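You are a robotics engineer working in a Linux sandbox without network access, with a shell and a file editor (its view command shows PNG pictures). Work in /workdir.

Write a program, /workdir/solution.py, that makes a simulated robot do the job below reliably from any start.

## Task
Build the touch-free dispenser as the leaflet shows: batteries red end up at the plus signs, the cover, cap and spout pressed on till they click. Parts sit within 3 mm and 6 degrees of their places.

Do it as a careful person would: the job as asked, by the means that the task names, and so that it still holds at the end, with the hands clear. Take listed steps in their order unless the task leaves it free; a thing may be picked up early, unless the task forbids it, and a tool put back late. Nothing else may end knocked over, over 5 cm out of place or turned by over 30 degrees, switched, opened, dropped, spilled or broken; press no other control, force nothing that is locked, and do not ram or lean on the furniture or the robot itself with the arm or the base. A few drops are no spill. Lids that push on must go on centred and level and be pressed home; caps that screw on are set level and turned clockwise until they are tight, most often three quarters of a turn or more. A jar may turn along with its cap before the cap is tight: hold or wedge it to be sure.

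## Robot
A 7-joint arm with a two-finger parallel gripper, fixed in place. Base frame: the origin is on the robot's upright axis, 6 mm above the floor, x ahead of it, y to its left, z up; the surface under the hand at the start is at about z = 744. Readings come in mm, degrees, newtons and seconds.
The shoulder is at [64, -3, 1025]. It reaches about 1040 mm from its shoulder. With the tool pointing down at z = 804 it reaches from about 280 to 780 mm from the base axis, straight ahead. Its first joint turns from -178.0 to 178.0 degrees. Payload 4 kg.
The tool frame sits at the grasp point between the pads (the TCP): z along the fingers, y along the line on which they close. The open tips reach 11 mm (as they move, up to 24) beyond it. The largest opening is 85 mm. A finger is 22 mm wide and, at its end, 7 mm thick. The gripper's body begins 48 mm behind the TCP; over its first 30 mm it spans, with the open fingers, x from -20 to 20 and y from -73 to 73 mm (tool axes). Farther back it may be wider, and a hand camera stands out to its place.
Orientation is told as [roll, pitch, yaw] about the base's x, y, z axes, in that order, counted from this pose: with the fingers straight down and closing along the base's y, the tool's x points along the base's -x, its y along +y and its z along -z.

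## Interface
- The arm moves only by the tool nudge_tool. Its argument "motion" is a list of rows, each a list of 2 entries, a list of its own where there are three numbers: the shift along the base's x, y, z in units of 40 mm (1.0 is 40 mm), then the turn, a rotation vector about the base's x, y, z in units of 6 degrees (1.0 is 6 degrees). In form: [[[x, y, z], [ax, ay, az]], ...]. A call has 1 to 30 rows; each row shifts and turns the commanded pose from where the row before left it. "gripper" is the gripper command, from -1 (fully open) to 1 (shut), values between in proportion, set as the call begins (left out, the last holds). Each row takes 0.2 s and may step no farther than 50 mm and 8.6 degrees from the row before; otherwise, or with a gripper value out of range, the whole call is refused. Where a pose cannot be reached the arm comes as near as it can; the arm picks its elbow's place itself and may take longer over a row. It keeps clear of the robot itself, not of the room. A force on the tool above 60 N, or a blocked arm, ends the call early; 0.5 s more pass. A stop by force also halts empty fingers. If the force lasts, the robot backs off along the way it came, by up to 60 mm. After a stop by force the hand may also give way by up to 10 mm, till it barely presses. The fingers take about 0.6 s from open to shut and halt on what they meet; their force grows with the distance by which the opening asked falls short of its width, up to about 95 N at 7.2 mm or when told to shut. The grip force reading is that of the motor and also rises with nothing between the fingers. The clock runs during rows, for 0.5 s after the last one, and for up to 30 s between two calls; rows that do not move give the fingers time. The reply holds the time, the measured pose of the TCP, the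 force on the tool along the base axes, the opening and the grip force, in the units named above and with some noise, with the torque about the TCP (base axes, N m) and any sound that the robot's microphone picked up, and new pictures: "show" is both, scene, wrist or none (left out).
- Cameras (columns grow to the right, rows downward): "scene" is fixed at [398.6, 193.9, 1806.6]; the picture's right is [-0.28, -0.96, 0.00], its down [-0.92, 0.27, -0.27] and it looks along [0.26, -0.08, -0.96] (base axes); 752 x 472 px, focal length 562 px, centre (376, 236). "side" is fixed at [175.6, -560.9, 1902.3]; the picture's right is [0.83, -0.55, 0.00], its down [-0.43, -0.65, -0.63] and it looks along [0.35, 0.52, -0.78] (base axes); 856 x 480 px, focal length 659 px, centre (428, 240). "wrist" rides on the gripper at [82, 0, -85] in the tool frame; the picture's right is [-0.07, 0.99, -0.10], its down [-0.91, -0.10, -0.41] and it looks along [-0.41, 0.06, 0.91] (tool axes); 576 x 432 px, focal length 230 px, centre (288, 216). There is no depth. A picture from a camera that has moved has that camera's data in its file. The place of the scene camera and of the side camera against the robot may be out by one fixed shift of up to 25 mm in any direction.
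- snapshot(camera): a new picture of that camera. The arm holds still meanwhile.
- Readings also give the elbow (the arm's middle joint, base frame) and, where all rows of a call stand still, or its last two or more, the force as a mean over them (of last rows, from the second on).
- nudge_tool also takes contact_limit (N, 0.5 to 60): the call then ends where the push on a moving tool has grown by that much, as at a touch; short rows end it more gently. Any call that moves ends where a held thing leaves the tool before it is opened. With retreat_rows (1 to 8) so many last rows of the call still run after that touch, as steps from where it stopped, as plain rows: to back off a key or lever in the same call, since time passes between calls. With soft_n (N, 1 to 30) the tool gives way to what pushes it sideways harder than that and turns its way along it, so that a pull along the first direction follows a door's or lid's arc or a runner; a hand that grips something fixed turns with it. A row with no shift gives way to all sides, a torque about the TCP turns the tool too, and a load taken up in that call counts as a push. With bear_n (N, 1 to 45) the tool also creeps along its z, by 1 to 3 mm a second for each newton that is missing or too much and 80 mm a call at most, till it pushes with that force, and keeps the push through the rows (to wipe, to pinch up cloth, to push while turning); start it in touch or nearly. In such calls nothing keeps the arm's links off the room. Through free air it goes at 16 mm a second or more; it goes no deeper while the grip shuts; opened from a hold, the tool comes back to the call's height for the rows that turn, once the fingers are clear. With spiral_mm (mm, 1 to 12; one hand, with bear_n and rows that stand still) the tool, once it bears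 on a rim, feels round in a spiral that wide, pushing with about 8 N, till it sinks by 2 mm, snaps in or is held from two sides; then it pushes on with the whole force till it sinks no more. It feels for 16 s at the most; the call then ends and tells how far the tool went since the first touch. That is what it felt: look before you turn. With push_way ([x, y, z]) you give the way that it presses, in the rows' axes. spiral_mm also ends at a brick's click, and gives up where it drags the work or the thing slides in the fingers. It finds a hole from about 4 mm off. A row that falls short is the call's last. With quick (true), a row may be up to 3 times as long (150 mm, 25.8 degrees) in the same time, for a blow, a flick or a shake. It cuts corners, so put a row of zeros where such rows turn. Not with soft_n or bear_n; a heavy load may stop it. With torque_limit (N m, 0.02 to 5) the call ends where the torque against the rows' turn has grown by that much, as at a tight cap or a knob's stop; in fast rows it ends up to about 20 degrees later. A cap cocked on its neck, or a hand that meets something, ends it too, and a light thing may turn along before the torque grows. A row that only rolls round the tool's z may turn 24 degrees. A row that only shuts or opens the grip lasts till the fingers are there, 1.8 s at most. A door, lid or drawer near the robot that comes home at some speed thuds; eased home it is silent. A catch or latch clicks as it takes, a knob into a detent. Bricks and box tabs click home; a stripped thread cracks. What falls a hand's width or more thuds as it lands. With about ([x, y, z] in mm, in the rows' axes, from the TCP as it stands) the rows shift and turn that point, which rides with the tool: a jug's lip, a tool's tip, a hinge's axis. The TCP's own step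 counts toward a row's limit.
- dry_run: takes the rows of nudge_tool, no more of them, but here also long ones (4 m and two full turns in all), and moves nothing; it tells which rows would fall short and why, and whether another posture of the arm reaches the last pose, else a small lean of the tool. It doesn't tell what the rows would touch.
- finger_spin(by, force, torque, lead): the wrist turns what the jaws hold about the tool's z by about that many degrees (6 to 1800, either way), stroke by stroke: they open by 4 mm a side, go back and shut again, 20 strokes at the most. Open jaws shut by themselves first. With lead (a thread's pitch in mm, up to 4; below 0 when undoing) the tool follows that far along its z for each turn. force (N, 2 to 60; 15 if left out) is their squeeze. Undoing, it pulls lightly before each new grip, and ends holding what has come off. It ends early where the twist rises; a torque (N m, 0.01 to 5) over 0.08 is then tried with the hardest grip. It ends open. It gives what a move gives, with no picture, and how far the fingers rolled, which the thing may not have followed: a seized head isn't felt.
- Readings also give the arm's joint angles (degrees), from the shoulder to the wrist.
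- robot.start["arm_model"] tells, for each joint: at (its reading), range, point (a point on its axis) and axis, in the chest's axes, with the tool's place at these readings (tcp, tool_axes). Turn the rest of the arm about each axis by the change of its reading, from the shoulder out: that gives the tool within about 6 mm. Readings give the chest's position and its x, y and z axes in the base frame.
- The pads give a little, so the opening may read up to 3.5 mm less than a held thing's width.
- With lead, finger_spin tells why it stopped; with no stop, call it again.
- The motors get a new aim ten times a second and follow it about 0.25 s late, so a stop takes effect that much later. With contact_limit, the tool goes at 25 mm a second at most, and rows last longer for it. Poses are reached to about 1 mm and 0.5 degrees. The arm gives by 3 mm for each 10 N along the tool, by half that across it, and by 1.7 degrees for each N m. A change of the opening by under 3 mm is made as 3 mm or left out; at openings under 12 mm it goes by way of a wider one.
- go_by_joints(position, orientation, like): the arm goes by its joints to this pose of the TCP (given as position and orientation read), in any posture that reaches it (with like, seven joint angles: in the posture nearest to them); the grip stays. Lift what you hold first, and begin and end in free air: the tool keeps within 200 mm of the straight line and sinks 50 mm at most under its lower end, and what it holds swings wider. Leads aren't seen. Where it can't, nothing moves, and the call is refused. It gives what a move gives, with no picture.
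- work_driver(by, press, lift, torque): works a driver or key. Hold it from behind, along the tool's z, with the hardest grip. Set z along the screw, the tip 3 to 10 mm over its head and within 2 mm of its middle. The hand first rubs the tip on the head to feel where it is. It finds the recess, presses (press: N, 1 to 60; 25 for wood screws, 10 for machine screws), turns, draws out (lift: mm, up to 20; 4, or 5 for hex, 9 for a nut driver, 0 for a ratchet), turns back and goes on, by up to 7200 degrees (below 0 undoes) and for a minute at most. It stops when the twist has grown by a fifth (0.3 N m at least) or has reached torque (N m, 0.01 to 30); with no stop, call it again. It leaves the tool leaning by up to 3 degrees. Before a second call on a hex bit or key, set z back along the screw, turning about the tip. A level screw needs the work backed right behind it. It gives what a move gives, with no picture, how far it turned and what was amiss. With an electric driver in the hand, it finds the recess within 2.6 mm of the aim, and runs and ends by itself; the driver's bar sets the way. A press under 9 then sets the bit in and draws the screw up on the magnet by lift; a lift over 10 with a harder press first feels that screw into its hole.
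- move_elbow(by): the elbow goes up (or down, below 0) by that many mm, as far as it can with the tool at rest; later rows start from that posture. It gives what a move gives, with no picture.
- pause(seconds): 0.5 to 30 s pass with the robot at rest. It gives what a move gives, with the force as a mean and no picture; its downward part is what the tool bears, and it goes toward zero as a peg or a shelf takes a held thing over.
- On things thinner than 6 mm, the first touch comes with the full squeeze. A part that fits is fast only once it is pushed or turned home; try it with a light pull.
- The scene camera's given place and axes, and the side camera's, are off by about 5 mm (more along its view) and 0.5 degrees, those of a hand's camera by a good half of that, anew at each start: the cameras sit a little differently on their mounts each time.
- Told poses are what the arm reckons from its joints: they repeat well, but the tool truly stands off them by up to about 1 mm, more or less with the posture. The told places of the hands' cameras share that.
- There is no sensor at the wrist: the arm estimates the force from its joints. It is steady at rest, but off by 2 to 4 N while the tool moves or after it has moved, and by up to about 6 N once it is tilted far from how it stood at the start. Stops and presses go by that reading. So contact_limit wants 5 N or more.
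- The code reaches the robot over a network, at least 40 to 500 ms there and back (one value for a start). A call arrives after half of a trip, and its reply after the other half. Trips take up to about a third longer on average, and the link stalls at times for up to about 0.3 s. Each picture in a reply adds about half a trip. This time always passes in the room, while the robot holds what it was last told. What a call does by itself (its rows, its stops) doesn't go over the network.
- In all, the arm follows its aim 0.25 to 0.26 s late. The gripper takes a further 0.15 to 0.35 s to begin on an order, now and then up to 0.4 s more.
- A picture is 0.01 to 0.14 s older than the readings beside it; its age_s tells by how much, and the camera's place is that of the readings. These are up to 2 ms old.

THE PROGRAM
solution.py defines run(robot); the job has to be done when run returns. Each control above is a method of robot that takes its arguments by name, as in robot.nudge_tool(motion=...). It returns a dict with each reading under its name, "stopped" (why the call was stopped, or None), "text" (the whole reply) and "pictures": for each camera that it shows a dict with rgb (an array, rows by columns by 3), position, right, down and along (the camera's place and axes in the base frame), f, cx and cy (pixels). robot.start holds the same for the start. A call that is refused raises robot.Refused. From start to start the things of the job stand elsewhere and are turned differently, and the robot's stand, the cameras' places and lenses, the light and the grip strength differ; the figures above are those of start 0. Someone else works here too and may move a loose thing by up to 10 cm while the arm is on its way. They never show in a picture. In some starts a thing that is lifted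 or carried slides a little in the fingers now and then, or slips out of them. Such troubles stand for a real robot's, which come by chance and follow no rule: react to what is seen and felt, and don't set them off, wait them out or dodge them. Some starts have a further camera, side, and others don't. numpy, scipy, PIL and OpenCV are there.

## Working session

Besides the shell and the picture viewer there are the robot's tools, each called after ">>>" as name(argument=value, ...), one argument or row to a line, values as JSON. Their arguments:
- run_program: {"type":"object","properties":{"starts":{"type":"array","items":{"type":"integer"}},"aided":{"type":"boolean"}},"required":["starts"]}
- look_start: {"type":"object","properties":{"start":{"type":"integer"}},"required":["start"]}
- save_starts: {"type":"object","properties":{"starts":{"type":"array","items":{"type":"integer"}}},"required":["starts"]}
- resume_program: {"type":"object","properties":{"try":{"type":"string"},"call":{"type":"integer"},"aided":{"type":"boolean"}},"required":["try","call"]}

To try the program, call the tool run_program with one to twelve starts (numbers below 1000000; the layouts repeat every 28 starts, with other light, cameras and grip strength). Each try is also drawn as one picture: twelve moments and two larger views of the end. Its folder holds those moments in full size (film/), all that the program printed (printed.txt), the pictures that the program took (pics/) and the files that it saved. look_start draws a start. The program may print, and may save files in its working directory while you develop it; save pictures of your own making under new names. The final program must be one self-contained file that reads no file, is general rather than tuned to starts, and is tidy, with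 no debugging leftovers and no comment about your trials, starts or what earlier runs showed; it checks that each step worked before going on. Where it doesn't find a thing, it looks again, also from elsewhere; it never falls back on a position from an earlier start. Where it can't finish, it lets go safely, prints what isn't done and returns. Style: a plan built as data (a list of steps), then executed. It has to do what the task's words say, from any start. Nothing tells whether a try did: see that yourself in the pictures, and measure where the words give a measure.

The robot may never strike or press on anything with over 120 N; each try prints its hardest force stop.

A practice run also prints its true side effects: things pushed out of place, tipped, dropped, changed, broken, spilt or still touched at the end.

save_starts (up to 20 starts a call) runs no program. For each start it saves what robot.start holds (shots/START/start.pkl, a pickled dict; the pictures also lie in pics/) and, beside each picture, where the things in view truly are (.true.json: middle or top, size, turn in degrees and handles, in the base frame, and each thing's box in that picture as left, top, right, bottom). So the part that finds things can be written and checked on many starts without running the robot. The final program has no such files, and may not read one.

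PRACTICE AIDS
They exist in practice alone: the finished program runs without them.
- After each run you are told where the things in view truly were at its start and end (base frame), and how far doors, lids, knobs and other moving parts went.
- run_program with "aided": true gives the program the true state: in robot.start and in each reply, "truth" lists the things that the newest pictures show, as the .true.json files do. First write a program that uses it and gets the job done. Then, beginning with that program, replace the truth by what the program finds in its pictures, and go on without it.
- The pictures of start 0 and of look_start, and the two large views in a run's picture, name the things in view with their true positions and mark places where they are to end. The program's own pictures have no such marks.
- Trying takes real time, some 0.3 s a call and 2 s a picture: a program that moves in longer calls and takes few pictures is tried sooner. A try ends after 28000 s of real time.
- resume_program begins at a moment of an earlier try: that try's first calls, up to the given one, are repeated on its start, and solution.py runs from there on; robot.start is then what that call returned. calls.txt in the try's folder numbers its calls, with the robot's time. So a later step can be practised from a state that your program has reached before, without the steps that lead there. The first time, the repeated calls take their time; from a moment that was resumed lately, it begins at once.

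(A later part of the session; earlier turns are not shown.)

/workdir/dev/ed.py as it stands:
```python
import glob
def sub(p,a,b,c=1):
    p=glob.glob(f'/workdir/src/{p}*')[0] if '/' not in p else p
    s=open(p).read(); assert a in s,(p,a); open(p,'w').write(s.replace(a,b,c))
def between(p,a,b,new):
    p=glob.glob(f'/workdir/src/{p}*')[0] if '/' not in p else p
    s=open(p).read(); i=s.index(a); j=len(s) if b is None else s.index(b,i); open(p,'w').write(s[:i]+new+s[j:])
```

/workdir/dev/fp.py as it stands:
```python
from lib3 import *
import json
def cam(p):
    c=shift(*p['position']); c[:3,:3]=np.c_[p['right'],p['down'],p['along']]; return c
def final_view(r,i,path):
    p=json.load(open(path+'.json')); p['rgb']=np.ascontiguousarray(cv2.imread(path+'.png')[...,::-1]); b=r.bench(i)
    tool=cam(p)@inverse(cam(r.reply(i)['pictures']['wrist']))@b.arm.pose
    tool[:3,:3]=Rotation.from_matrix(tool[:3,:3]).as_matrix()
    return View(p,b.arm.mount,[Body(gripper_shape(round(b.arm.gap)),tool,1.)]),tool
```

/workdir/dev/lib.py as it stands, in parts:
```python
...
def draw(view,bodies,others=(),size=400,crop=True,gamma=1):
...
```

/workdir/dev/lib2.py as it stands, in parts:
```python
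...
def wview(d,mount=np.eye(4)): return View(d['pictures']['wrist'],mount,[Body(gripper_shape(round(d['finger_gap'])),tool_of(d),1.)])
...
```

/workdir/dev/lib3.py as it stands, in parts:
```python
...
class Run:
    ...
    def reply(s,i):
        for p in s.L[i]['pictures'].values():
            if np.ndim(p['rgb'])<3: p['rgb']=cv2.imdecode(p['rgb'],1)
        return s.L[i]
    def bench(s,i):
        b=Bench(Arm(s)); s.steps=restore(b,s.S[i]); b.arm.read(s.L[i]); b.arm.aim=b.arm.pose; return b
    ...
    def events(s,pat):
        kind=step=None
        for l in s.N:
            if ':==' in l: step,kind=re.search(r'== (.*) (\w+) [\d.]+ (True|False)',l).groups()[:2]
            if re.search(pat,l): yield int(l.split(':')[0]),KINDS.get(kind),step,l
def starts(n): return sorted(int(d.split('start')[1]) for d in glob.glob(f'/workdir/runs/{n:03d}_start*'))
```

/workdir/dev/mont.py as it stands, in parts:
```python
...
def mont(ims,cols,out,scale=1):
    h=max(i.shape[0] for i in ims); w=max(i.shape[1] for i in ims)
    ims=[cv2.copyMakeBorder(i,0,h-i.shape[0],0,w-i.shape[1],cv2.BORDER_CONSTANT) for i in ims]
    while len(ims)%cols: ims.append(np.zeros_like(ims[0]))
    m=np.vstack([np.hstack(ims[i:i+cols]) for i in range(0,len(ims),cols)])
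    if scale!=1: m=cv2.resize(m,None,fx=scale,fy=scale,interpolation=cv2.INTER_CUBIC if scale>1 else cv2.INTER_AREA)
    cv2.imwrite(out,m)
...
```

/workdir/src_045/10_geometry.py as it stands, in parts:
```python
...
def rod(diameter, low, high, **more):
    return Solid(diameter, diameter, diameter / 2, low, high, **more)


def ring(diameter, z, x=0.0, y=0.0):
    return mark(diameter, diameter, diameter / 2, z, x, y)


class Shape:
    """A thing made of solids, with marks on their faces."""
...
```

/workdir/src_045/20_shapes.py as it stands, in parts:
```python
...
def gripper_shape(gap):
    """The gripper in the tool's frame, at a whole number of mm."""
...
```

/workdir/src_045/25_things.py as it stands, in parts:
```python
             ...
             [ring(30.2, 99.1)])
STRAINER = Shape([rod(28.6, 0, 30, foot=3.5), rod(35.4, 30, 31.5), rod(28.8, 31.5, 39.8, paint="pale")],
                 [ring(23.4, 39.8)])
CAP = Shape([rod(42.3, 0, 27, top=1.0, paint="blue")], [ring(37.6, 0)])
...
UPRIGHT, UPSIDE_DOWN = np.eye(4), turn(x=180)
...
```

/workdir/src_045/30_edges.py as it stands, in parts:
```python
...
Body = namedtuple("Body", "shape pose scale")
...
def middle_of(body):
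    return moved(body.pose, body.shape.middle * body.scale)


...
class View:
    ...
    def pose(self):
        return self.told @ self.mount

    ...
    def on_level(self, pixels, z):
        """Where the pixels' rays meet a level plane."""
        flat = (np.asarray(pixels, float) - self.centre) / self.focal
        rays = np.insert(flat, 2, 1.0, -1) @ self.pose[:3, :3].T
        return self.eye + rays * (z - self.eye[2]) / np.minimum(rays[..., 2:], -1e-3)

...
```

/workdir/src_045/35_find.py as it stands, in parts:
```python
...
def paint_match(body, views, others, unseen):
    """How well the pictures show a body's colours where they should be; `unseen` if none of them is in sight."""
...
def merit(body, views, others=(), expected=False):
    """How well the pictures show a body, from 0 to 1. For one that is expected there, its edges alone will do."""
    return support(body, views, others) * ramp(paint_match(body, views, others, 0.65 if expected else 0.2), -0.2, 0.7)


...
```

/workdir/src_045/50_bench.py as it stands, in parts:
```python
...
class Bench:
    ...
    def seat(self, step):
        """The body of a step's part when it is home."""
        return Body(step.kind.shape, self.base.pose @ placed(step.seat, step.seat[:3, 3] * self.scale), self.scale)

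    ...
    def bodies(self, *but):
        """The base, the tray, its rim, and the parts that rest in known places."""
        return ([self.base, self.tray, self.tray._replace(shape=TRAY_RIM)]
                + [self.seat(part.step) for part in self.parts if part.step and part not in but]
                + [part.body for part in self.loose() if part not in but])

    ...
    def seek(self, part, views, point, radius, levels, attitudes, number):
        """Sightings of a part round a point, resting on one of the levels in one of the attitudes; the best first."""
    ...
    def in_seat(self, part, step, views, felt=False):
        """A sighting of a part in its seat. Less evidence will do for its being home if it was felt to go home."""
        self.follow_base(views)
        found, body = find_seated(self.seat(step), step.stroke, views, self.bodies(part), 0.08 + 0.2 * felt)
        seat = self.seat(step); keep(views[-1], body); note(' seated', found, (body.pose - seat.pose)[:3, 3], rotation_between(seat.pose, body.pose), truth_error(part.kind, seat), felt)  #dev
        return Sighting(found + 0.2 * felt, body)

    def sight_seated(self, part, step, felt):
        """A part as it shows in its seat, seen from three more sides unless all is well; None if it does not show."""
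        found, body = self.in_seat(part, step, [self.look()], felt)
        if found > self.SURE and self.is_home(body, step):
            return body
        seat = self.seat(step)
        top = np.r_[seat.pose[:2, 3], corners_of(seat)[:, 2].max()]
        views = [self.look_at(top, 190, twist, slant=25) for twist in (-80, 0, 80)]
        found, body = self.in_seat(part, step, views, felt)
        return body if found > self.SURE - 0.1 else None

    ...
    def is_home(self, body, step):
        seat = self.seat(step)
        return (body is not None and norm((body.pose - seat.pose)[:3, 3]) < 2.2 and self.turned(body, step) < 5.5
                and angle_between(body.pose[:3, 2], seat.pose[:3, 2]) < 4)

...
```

View /workdir/v/kv.png

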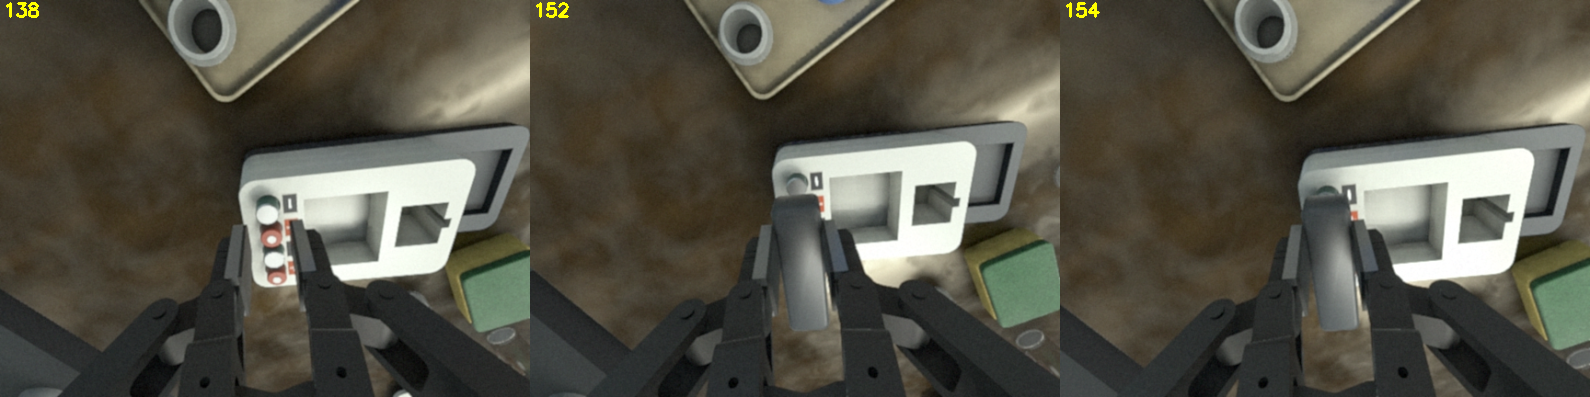

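>>> run_program(
  starts=[183],
  aided=true,
)

```text
start 183: the program ran to its end; ended at 658 s after 305 calls; force stops 0; side effects: none; picture: runs/046_start183/film.png
truly, at the start (base frame, mm): dispenser base middle [621.0, 76.0, 788.0], turned -99.0 degrees; battery middle [546.0, 388.0, 789.0], turned 77.0 degrees; battery middle [545.0, 352.0, 789.0], turned -87.0 degrees; battery middle [545.0, 317.0, 789.0], turned -59.0 degrees; battery middle [545.0, 281.0, 789.0], turned -78.0 degrees; drip grille middle [696.0, 288.0, 771.0], turned 16.0 degrees; pump cartridge middle [584.0, 279.0, 800.0], turned -4.0 degrees; soap tank middle [713.0, 365.0, 814.0], turned -9.0 degrees; tank strainer middle [531.0, 211.0, 783.0], turned 31.0 degrees; battery cover middle [600.0, 360.0, 770.0], turned -116.0 degrees; tank cap middle [602.0, 228.0, 776.0], turned -146.0 degrees; dispenser spout middle [700.0, 219.0, 798.0], turned -91.0 degrees; jar lid middle [587.0, -115.0, 787.0], turned 21.0 degrees; travel jar middle [587.0, -115.0, 774.0], turned 21.0 degrees; dispenser parts tray middle [634.0, 303.0, 772.0], turned -91.0 degrees; sponge middle [692.0, -115.0, 774.0]
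truly, at the end (base frame, mm): dispenser base middle [621.0, 76.0, 788.0], turned -99.0 degrees; battery middle [712.0, 71.0, 803.0], turned 159.0 degrees; battery middle [707.0, 35.0, 803.0], turned -6.0 degrees; battery middle [710.0, 53.0, 803.0], turned 82.0 degrees; battery middle [716.0, 89.0, 803.0], turned 33.0 degrees; drip grille middle [549.0, 87.0, 773.0], turned 81.0 degrees; pump cartridge middle [609.0, 77.0, 819.0], turned -99.0 degrees; soap tank middle [662.0, 70.0, 845.0], turned 81.0 degrees; tank strainer middle [663.0, 69.0, 886.0], turned 174.0 degrees; battery cover middle [711.0, 62.0, 826.0], turned -99.0 degrees; tank cap middle [662.0, 70.0, 896.0], turned -4.0 degrees; dispenser spout middle [581.0, 82.0, 880.0], turned -99.0 degrees; dispenser parts tray middle [633.0, 303.0, 772.0], turned -91.0 degrees
truly, parts that move: white spray button slides from 0 (shut) to 5 (open) mm: -0 at the start, -0 to -0 on the way, -0 at the end; blue spray button slides from 0 (shut) to 5 (open) mm: -0 at the start, -0 to -0 on the way, -0 at the end
The dispenser is built.
```

```bash
cd /workdir && export OMP_NUM_THREADS=1 PYTHONPATH=$PYTHONPATH:dev && cat > dev/k0.py <<'E'
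from fp import *
r=Run(46,183); i0=[i for i,k,st,l in r.events(':==') if st=='strainer'][0]; b=r.bench(i0+1)
iw=[j for j in range(i0+1,i0+9) if 'wrist' in (r.L[j].get('pictures') or {})][0]
part=[p for p in b.parts if p.kind.name=='strainer'][0]
def V(n,gap=85):
    v,tool=final_view(r,iw,f'/workdir/runs/045_start183/pics/{n}_wrist'); v.riders=[Body(gripper_shape(gap),tool,1.)]; return v
E
cat > dev/k1.py <<'E'
from k0 import *
ims=[]
for ns in ((425,427,429),(254,256,258)):
    vs=[V(n) for n in ns]; O=b.bodies(part)
    p=V(373).on_level(np.array([190,150])*1.44,b.floor+35)
    for att in (UPRIGHT,UPSIDE_DOWN):
        S=b.seek(part,vs,p,60,[2],[att],5); f,body=S[0]
        print(ns,att[2,2],round(f,2),middle_of(body),b.floor,paint_match(body,vs,O,.2))
        if ns[0]==425: ims+=[draw(v,[body],O,size=300,gamma=1) for v in vs+[V(322,40),V(434,40)]]
mont(ims,5,'v/kv.png')
v=V(596,37); f,body=b.in_seat(part,r.steps['strainer'],[v]); print(f,(body.pose-b.seat(r.steps['strainer']).pose)[:3,3])
E
python3 dev/k1.py
```

```text
(425, 427, 429) 1.0 0.69 [475.81 197.46 779.03] 758.4160747622208 1.0
(425, 427, 429) -1.0 0.42 [473.89 197.59 780.54] 758.4160747622208 0.2
(254, 256, 258) 1.0 0.68 [474.67 198.57 780.9 ] 758.4160747622208 1.0
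(254, 256, 258) -1.0 0.75 [474.46 198.09 780.55] 758.4160747622208 0.6393575
0.6528515285235025 [-0.07 -0.33  0.04]
```

View /workdir/v/kv.png

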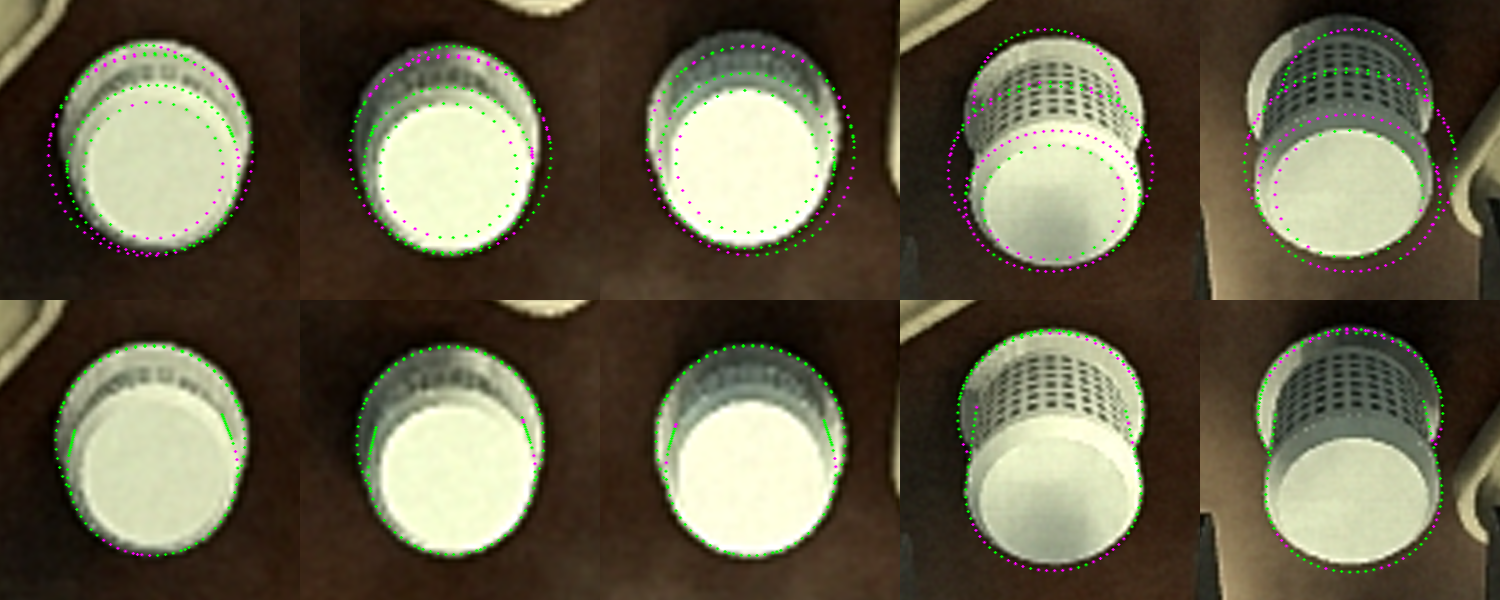

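```bash
cd /workdir && export OMP_NUM_THREADS=1 PYTHONPATH=$PYTHONPATH:dev && cat > /tmp/e.py <<'E'
from ed import *
sub('25','''STRAINER = Shape([rod(28.6, 0, 30, foot=3.5), rod(35.4, 30, 31.5), rod(28.8, 31.5, 39.8, paint="pale")],
                 [ring(23.4, 39.8)])''','''STRAINER = Shape([rod(28.6, 1.2, 30, foot=2.3), rod(35.4, 30, 31.5), rod(28.8, 31.5, 39.8, paint="pale"),
                  rod(24.6, 0, 1.2, paint="pale")], [ring(23.4, 39.8)])''')
sub('50','''        if found > self.SURE and self.is_home(body, step):''','''        if (felt or step.tight) and found > self.SURE and self.is_home(body, step):''')
E
python3 /tmp/e.py; python3 dev/k1.py; cat > dev/k2.py <<'E'
from fp import *
k=int(sys.argv[1])
for n,s in [(n,s) for n in (40,44) for s in starts(n)][k::2]:
    r=Run(n,s); i=next(r.events(':=='))[0]
    cal=[int(l.split(':')[0]) for l in r.N if ':calib' in l][1]
    b=r.bench(cal+1); idx=[j for j in range(cal+1) if 'wrist' in (r.L[j].get('pictures') or {})][-3:]; vs=[wview(r.reply(j),b.arm.mount) for j in idx]
    out=[]
    for p in b.parts:
        if p.lost: continue
        m=merit(p.body,vs,b.bodies(p)); f,body=b.seek(p,vs,middle_of(p.body),30,[2],p.kind.falls,3)[0]
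        if f>m-.05 or p.kind.name=='strainer': out.append(f'{p.kind.name} {m:.2f}/{f:.2f}({body.pose[2,2]:.0f})')
    print(s,*out,flush=True)
E
(timeout 500 python3 dev/k2.py 0 & timeout 500 python3 dev/k2.py 1; wait)
```

```text
(425, 427, 429) 1.0 0.69 [475.81 197.46 779.03] 758.4160747622208 1.0
(425, 427, 429) -1.0 0.86 [473.84 197.56 780.6 ] 758.4160747622208 1.0
(254, 256, 258) 1.0 0.72 [474.38 198.51 781.11] 758.4160747622208 1.0
(254, 256, 258) -1.0 0.77 [474.41 198.05 780.57] 758.4160747622208 0.63615745
0.6528515285235025 [-0.07 -0.33  0.04]
148 strainer 0.90/0.48(0) grille 0.98/0.95(-1) cover 0.66/0.69(-1)
147 strainer 0.93/0.51(0) grille 0.92/0.89(-1)
150 strainer 0.96/0.52(0) grille 0.97/0.96(-1) cover 0.75/0.78(-1)
149 strainer 0.94/0.54(0) grille 0.99/0.95(-1)
151 strainer 0.91/0.51(0) cover 0.75/0.84(-1)
152 strainer 0.88/0.46(0) grille 0.91/0.89(-1)
153 strainer 0.95/0.58(0) grille 0.99/0.99(-1) cover 0.89/0.89(-1)
154 strainer 0.87/0.41(0) grille 0.94/0.91(-1)
156 strainer 0.93/0.57(0)
155 strainer 0.94/0.58(0) grille 0.99/0.96(-1)
158 strainer 0.94/0.51(0) grille 0.99/0.97(-1) cover 0.73/0.75(-1)
157 strainer 0.92/0.61(0) grille 0.99/0.99(-1) cover 0.83/0.87(-1)
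162 strainer 0.94/0.51(0) grille 0.96/0.91(-1)
161 strainer 0.95/0.54(0) grille 0.98/0.97(-1)
171 strainer 0.84/0.43(0) grille 0.87/0.85(-1)
172 strainer 0.89/0.48(0) grille 0.88/0.94(-1) cover 0.81/0.78(-1)
174 strainer 0.95/0.55(0) grille 0.97/0.95(-1)
173 strainer 0.92/0.55(0) grille 0.98/0.97(-1) cover 0.74/0.73(-1)
176 strainer 0.94/0.48(-1)
175 strainer 0.92/0.51(0) grille 0.97/0.94(-1)
178 strainer 0.94/0.56(0) cover 0.73/0.68(-1)
177 strainer 0.94/0.57(0) grille 0.98/0.96(-1)
180 strainer 0.92/0.55(0) grille 0.98/0.93(-1)
179 strainer 0.93/0.53(0) grille 0.99/0.98(-1)
```

View /workdir/v/kv.png

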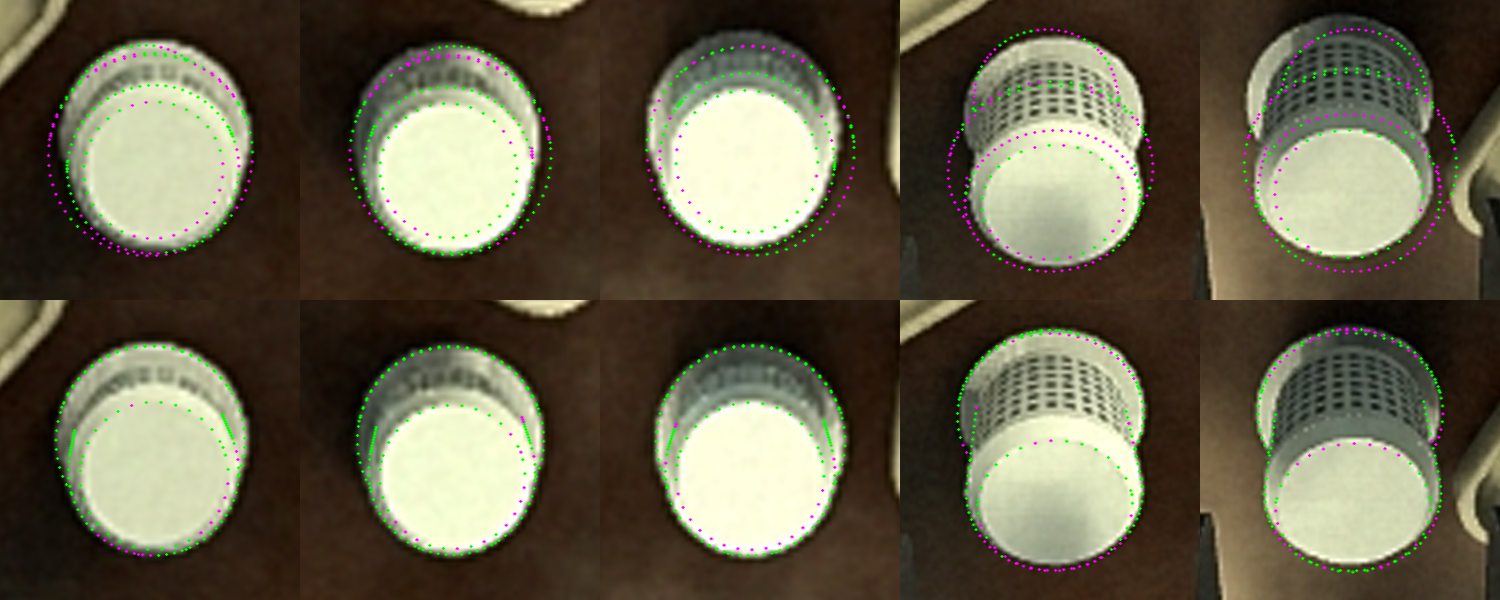

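```bash
cd /workdir; export OMP_NUM_THREADS=1 PYTHONPATH=$PYTHONPATH:dev && grep -H "EXAMINE cover\|EXAMINE cap\|EXAMINE strainer\|EXAMINE spout" runs/0*/notes.txt | cut -c1-150; cat dev/t_drop.py
```

```text
runs/028_start24/notes.txt:285:EXAMINE cover [706.95 166.73 750.72] [0.86 0.29 0.58 0.84] 0.84 T[0.8,-0.9,1.9] y-2 t0 179.49
runs/028_start24/notes.txt:347:EXAMINE cover [496.39 -21.75 781.86] [0.24 0.92 0.25 0.25] 0.92 T[0.8,-0.4,-2.0] y-58 t90 90.05
runs/028_start25/notes.txt:200:EXAMINE cover [378.76 -475.68 763.65] [0.36 0.64 0.66 0.66] 0.64 T[-38.6,-88.8,-32.2] y-79 t126 83.47
runs/028_start25/notes.txt:207:EXAMINE cover [342.12 -569.90 759.93] [0.64 0.57 0.68 0.47] 0.68 T[2.7,1.9,9.2] y-2 t126 88.19
runs/028_start26/notes.txt:238:EXAMINE cover [536.66 394.20 749.35] [0.64 0.66 0.46 0.63] 0.63 T[49.1,-85.4,-2.9] y-76 t180 178.44
runs/028_start26/notes.txt:245:EXAMINE cover [586.04 302.12 750.60] [0.78 0.64 0.63 0.80] 0.80 T[0.8,-1.6,-0.2] y-1 t180 172.49
runs/028_start26/notes.txt:552:EXAMINE strainer [600.27 136.68 758.76] [0.56 0.86 0.54] 0.86 T[0.0,-0.7,-0.1] t85 83.49
runs/028_start26/notes.txt:618:EXAMINE cap [622.20 209.19 755.30] [0.91 0.45 0.96] 0.96 T[0.1,-1.0,-1.1] t180 179.29
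runs/028_start26/notes.txt:672:EXAMINE cap [432.11 223.06 762.74] [0.38 0.90 0.31] 0.90 T[0.0,-0.9,-0.4] t90 90.71
runs/028_start26/notes.txt:752:EXAMINE spout [767.30 484.82 777.53] [0.40 0.41 0.40 0.44 0.30] 0.44 T[-55.2,-286.2,3.6] y24 t90 46.55
runs/028_start26/notes.txt:759:EXAMINE spout [578.96 332.96 754.18] [0.53 0.48 0.68 0.44 0.54] 0.68 T[126.3,-106.2,6.8] y107 t90 90.98
runs/029_start27/notes.txt:355:EXAMINE cover [598.93 172.57 756.30] [230] 0.95 T[99.1,25.4,-1.3] y-0 t0 86.00 0.95
runs/029_start27/notes.txt:362:EXAMINE cover [596.42 173.51 761.94] [30] 0.60 T[101.6,24.5,-6.9] y-0 t0 9.67 0.60
runs/029_start27/notes.txt:369:EXAMINE cover [599.49 137.57 764.08] [230] 0.79 T[98.5,60.4,-9.1] y-1 t0 12.69 0.79
runs/029_start27/notes.txt:375:EXAMINE cover [598.70 146.57 759.35] [30] 0.59 T[99.3,51.4,-4.3] y-0 t0 13.32 0.59
runs/029_start27/notes.txt:382:EXAMINE cover [600.70 166.54 756.79] [230] 0.91 T[97.3,31.5,-1.8] y-0 t0 87.86 0.91
runs/029_start27/notes.txt:389:EXAMINE cover [593.42 204.70 759.16] [30] 0.73 T[104.6,-6.7,-4.2] y-0 t0 14.06 0.73
runs/029_start30/notes.txt:217:EXAMINE cover [603.10 162.99 771.45] [230] 0.95 T[-0.1,0.0,-1.5] y-0 t90 90.82 0.95
runs/029_start30/notes.txt:224:EXAMINE cover [602.76 162.34 770.94] [30] 0.93 T[0.2,0.7,-0.9] y0 t90 87.68 0.93
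runs/029_start30/notes.txt:595:EXAMINE spout [631.81 122.69 838.77] [230] 0.49 T[114.2,-217.7,-49.8] y-155 t168 3.11 0.49
runs/029_start30/notes.txt:601:EXAMINE spout [662.08 79.08 832.74] [30] 0.51 T[83.9,-174.1,-43.7] y-1 t168 2.89 0.51
runs/029_start30/notes.txt:608:EXAMINE spout [746.76 -94.22 790.59] [230] 0.75 T[-0.8,-0.8,-1.6] y1 t168 168.44 0.75
runs/029_start30/notes.txt:615:EXAMINE spout [761.78 -93.27 784.01] [30] 0.44 T[-15.8,-1.7,5.0] y-155 t168 0.73 0.44
runs/029_start30/notes.txt:634:EXAMINE spout [607.28 2.16 839.02] [230] 0.61 T[138.7,-97.2,-50.0] y-1 t168 179.36 0.61
runs/029_start30/notes.txt:641:EXAMINE spout [633.91 31.76 814.92] [30] 0.58 T[112.1,-126.8,-25.9] y-175 t168 96.02 0.58
runs/029_start30/notes.txt:648:EXAMINE spout [530.39 328.22 795.49] [230] 0.47 T[215.6,-423.2,-6.5] y-151 t168 178.88 0.47
runs/029_start30/notes.txt:655:EXAMINE spout [546.69 316.24 759.54] [30] 0.58 T[199.3,-411.2,29.5] y-149 t168 45.96 0.58
runs/029_start35/notes.txt:257:EXAMINE cover [612.73 356.72 819.49] [230] 0.88 T[0.3,-0.7,-0.5] y0 t4 7.23 0.88
runs/029_start35/notes.txt:264:EXAMINE cover [613.17 356.65 819.06] [30] 0.86 T[-0.2,-0.7,-0.1] y0 t4 3.25 0.86
runs/029_start35/notes.txt:843:EXAMINE spout [654.72 359.27 758.25] [230] 0.78 T[0.3,-0.3,0.7] y-0 t44 45.74 0.78
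runs/029_start35/notes.txt:850:EXAMINE spout [654.68 359.53 758.39] [30] 0.87 T[0.3,-0.5,0.6] y0 t44 43.55 0.87
runs/030_start31/notes.txt:284:EXAMINE cover [471.80 -482.13 767.51] [30] 0.97 T[0.2,0.1,-0.5] y0 t0 3.50 0.92
runs/030_start31/notes.txt:672:EXAMINE strainer [294.05 -595.52 771.69] [30] 0.91 T[-0.0,-0.5,-0.7] t85 84.04 0.95
runs/030_start31/notes.txt:974:EXAMINE spout [233.04 -663.18 846.25] [30] 0.39 T[144.0,155.2,-73.2] y-88 t90 0.45 0.55
runs/030_start31/notes.txt:980:EXAMINE spout [364.18 -531.47 798.01] [30] 0.66 T[12.8,23.5,-25.0] y-179 t90 175.74 0.56
runs/030_start31/notes.txt:993:EXAMINE spout [339.98 -499.22 774.63] [30] 0.62 T[37.0,-8.8,-1.6] y106 t90 47.30 0.68
runs/030_start31/notes.txt:1000:EXAMINE spout [358.88 -525.61 799.21] [30] 0.63 T[18.1,17.6,-26.2] y-179 t90 178.89 0.65
runs/030_start31/notes.txt:1013:EXAMINE spout [242.49 -657.10 852.94] [30] 0.47 T[134.5,149.1,-79.9] y95 t90 178.77 0.58
runs/030_start31/notes.txt:1026:EXAMINE spout [96.35 -563.86 823.92] [30] 0.67 T[280.6,55.9,-50.9] y-174 t90 91.23 0.70
runs/030_start31/notes.txt:1033:EXAMINE spout [-233.44 -395.56 792.50] [30] 0.46 T[610.4,-112.4,-19.5] y-75 t90 79.01 0.57
runs/030_start31/notes.txt:1047:EXAMINE spout [102.98 -557.69 805.44] [30] 0.67 T[274.0,49.7,-32.4] y166 t90 91.23 0.67
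runs/030_start31/notes.txt:1053:EXAMINE spout [417.97 -434.42 789.63] [30] 0.65 T[-41.0,-73.6,-16.6] y-75 t90 1.88 0.62
runs/030_start31/notes.txt:1085:EXAMINE spout [99.27 -563.12 824.22] [30] 0.62 T[277.7,55.1,-51.2] y-175 t90 90.00 0.63
runs/030_start31/notes.txt:1091:EXAMINE spout [346.99 -524.17 763.34] [30] 0.70 T[30.0,16.2,9.7] y38 t90 90.68 0.56
runs/030_start31/notes.txt:1104:EXAMINE spout [339.41 -499.79 766.63] [30] 0.61 T[37.6,-8.2,6.4] y106 t90 47.86 0.61
runs/030_start36/notes.txt:32:EXAMINE cover [287.72 -633.60 762.63] [30] 0.85 T[0.3,0.6,-0.6] y-0 t0 4.81 0.89
runs/030_start36/notes.txt:313:EXAMINE cover [47.99 -322.73 759.00] [30] 0.97 T[0.0,0.7,-1.0] y-0 t0 1.16 0.92
runs/030_start38/notes.txt:482:EXAMINE cover [619.33 143.71 759.07] [30] 0.92 T[-0.3,0.3,-1.1] y0 t180 2.93 0.91
runs/030_start38/notes.txt:488:EXAMINE cover [524.49 331.18 794.94] [30] 0.64 T[94.5,-187.2,-36.9] y74 t180 90.16 0.88
runs/030_start38/notes.txt:894:EXAMINE spout [435.64 31.84 767.62] [30] 0.90 T[-0.6,0.2,1.4] y6 t90 91.11 0.82
runs/030_start38/notes.txt:925:EXAMINE spout [525.33 83.79 821.71] [30] 0.56 T[-90.3,-51.8,-52.7] y40 t90 91.90 0.53
runs/030_start38/notes.txt:931:EXAMINE spout [527.97 278.88 802.19] [30] 0.43 T[-93.0,-246.9,-33.2] y-124 t90 179.17 0.57
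runs/030_start38/notes.txt:945:EXAMINE spout [435.74 31.83 767.60] [30] 0.85 T[-0.7,0.2,1.4] y7 t90 91.18 0.69
runs/037_start135/notes.txt:223:EXAMINE cover [605.82 -171.63 815.25] [30] 0.64 T[0.2,-0.4,0.7] y0 t0 1.14 0.68
runs/037_start135/notes.txt:237:EXAMINE cover [605.65 -171.55 814.78] [30] 0.68 T[0.4,-0.4,1.2] y-0 t0 0.35 0.80
runs/037_start135/notes.txt:250:EXAMINE cover [882.71 43.65 768.46] [30] 0.53 T[-276.7,-215.7,47.5] y-17 t0 1.45 0.64
runs/037_start135/notes.txt:256:EXAMINE cover [790.14 198.88 771.81] [30] 0.66 T[-184.1,-370.9,44.2] y73 t0 88.63 0.66
runs/037_start135/notes.txt:269:EXAMINE cover [605.63 -171.57 815.23] [30] 0.70 T[0.4,-0.4,0.8] y0 t0 1.37 0.75
runs/037_start135/notes.txt:585:EXAMINE strainer [698.94 -259.72 874.12] [30] 0.93 T[0.1,-0.3,-1.1] t0 0.27 0.91
runs/037_start135/notes.txt:643:EXAMINE cap [698.42 -260.10 885.32] [30] 0.90 T[-0.4,0.1,-1.3] t0 0.70 0.87
runs/037_start135/notes.txt:712:EXAMINE spout [783.91 18.48 763.04] [30] 0.83 T[-0.9,0.5,1.0] y0 t44 43.45 0.80
runs/037_start136/notes.txt:277:EXAMINE cover [734.82 -168.96 803.75] [30] 0.89 T[0.2,-0.0,1.3] y0 t0 1.84 0.90
runs/037_start136/notes.txt:547:EXAMINE strainer [696.80 -143.37 857.54] [30] 0.93 T[0.2,-0.6,1.5] t0 0.17 0.91
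runs/037_start136/notes.txt:607:EXAMINE cap [696.73 -143.52 867.82] [30] 0.94 T[0.3,-0.5,1.2] t0 0.74 0.91
runs/037_start136/notes.txt:671:EXAMINE spout [633.10 -101.47 850.00] [30] 0.81 T[-0.1,-0.5,2.0] y-0 t6 6.27 0.86
runs/037_start140/notes.txt:219:EXAMINE cover [673.58 -161.45 813.84] [30] 0.85 T[0.4,-0.5,0.2] y-0 t0 0.73 0.81
runs/037_start140/notes.txt:494:EXAMINE strainer [654.80 -114.88 872.47] [30] 0.93 T[0.2,-0.1,0.5] t0 0.32 0.93
runs/037_start140/notes.txt:551:EXAMINE cap [654.46 -115.36 883.99] [30] 0.94 T[-0.5,0.4,0.0] t0 0.72 0.91
runs/037_start140/notes.txt:613:EXAMINE spout [618.46 -12.79 841.54] [30] 0.53 T[-9.5,22.8,-71.5] y172 t61 178.82 0.53
runs/037_start140/notes.txt:620:EXAMINE spout [686.14 -88.78 840.89] [30] 0.46 T[-77.1,98.8,-70.9] y-8 t61 178.62 0.52
runs/037_start140/notes.txt:633:EXAMINE spout [598.41 136.39 769.34] [30] 0.49 T[10.6,-126.4,0.7] y45 t61 89.81 0.60
runs/037_start140/notes.txt:647:EXAMINE spout [655.94 2.07 814.62] [30] 0.50 T[-46.9,7.9,-44.6] y-45 t61 97.26 0.54
runs/037_start140/notes.txt:653:EXAMINE spout [595.95 133.65 757.79] [30] 0.49 T[13.0,-123.7,12.2] y74 t61 89.33 0.50
runs/037_start140/notes.txt:660:EXAMINE spout [768.53 92.23 756.83] [30] 0.60 T[-159.5,-82.2,13.2] y-136 t61 91.89 0.46
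runs/037_start140/notes.txt:679:EXAMINE spout [601.33 250.31 795.47] [30] 0.63 T[7.7,-240.3,-25.5] y-150 t61 3.65 0.60
runs/037_start140/notes.txt:711:EXAMINE spout [593.20 239.35 758.59] [30] 0.55 T[15.8,-229.4,11.4] y-150 t61 45.47 0.57
runs/037_start140/notes.txt:718:EXAMINE spout [594.69 246.01 760.78] [30] 0.62 T[14.3,-236.0,9.2] y-152 t61 45.29 0.58
runs/037_start140/notes.txt:731:EXAMINE spout [606.92 130.98 766.52] [30] 0.51 T[2.1,-121.0,3.5] y102 t61 87.86 0.58
runs/037_start140/notes.txt:758:EXAMINE spout [601.12 248.86 795.56] [30] 0.62 T[7.9,-238.9,-25.6] y-150 t61 3.92 0.61
runs/037_start140/notes.txt:765:EXAMINE spout [622.27 -11.14 839.22] [30] 0.59 T[-13.3,21.1,-69.2] y173 t61 179.35 0.58
runs/037_start140/notes.txt:779:EXAMINE spout [531.77 206.83 757.42] [30] 0.37 T[77.2,-196.8,12.6] y81 t61 90.65 0.54
runs/037_start140/notes.txt:786:EXAMINE spout [595.22 240.12 808.19] [30] 0.62 T[13.8,-230.1,-38.2] y30 t61 176.56 0.53
runs/037_start140/notes.txt:819:EXAMINE spout [617.32 291.10 795.26] [30] 0.58 T[-8.3,-281.1,-25.3] y-148 t61 1.57 0.57
runs/037_start140/notes.txt:826:EXAMINE spout [617.58 291.59 795.89] [30] 0.56 T[-8.6,-281.6,-25.9] y-149 t61 0.75 0.54
runs/037_start140/notes.txt:833:EXAMINE spout [626.41 2.24 811.74] [30] 0.56 T[-17.4,7.8,-41.7] y-43 t61 81.61 0.58
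runs/037_start140/notes.txt:846:EXAMINE spout [619.06 -10.73 846.56] [30] 0.57 T[-10.1,20.7,-76.6] y172 t61 178.34 0.51
runs/037_start140/notes.txt:852:EXAMINE spout [592.65 140.13 754.67] [30] 0.54 T[16.4,-130.1,15.3] y-151 t61 93.02 0.56
runs/037_start140/notes.txt:866:EXAMINE spout [674.70 -61.57 839.83] [30] 0.52 T[-65.7,71.6,-69.8] y-9 t61 177.45 0.58
runs/037_start140/notes.txt:872:EXAMINE spout [592.48 144.19 767.17] [30] 0.57 T[16.5,-134.2,2.8] y23 t61 74.87 0.48
runs/037_start140/notes.txt:891:EXAMINE spout [590.88 216.32 794.17] [30] 0.58 T[18.1,-206.3,-24.2] y-150 t61 5.54 0.62
runs/037_start140/notes.txt:898:EXAMINE spout [618.79 -11.75 840.50] [30] 0.52 T[-9.8,21.8,-70.5] y177 t61 178.46 0.49
runs/044_start171/notes.txt:32:EXAMINE cover [472.41 -487.43 766.83] [30] 0.84  3.44 0.86
runs/044_start171/notes.txt:39:EXAMINE cover [242.32 -669.36 814.82] [30] 0.43  52.11 0.76
def _run(robot):
    bench = Bench(Arm(robot)); builder = Builder(bench); arm = bench.arm
    rng = np.random.default_rng(int(abs(robot.start['position'][0]) * 10))
    plan = plan_for(bench.survey()); armed = [False]; carry = builder.carry
    def dropping(pose):
        if armed[0]:
            armed[0] = False; part = bench.held; how = rng.choice(['low', 'way', 'way', 'seat'])
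            high = how == 'way'; f = rng.uniform(0.2, 0.8) * high
            p = arm.aim[:3, 3] * (1 - f) + (pose @ bench.grip)[:3, 3] * f
            p[2] = bench.ceiling() + bench.hang(arm.aim) if high else p[2] + 15
            w = rng.uniform(0, 6.28)
            if how == 'seat': carry(pose)
            else: arm.travel(arm.within_reach(nudged(placed(arm.aim, p), (0, 0, 0, *10 * np.array([np.cos(w), np.sin(w)]), 0))), p[2])
            part.body = bench.carried(); arm.set_gap(bench.width + 8); arm.follow([], still=6)
            part.lost, part.fallen, bench.held = True, True, None
            note('DROPPED', part.kind.name, how, truth_error(part.kind, part.body))
            raise Trouble('practice drop')
        return carry(pose)
    builder.carry = dropping; done = set()
    for step in plan:
        if step.host is not BASE and step.host not in done: continue
        armed[0] = step.name not in ('battery 2', 'battery 4')
        ok = persist(robot, step.name, lambda: builder.attempt(step), 8)
        note('RESULT', step.name, ok)
        if ok: done.add(step.kind.shape)
        else:
            persist(robot, 'x', builder.let_go, 2)
            bench.parts = [p for p in bench.parts if not (p.lost and p.fallen)]
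```

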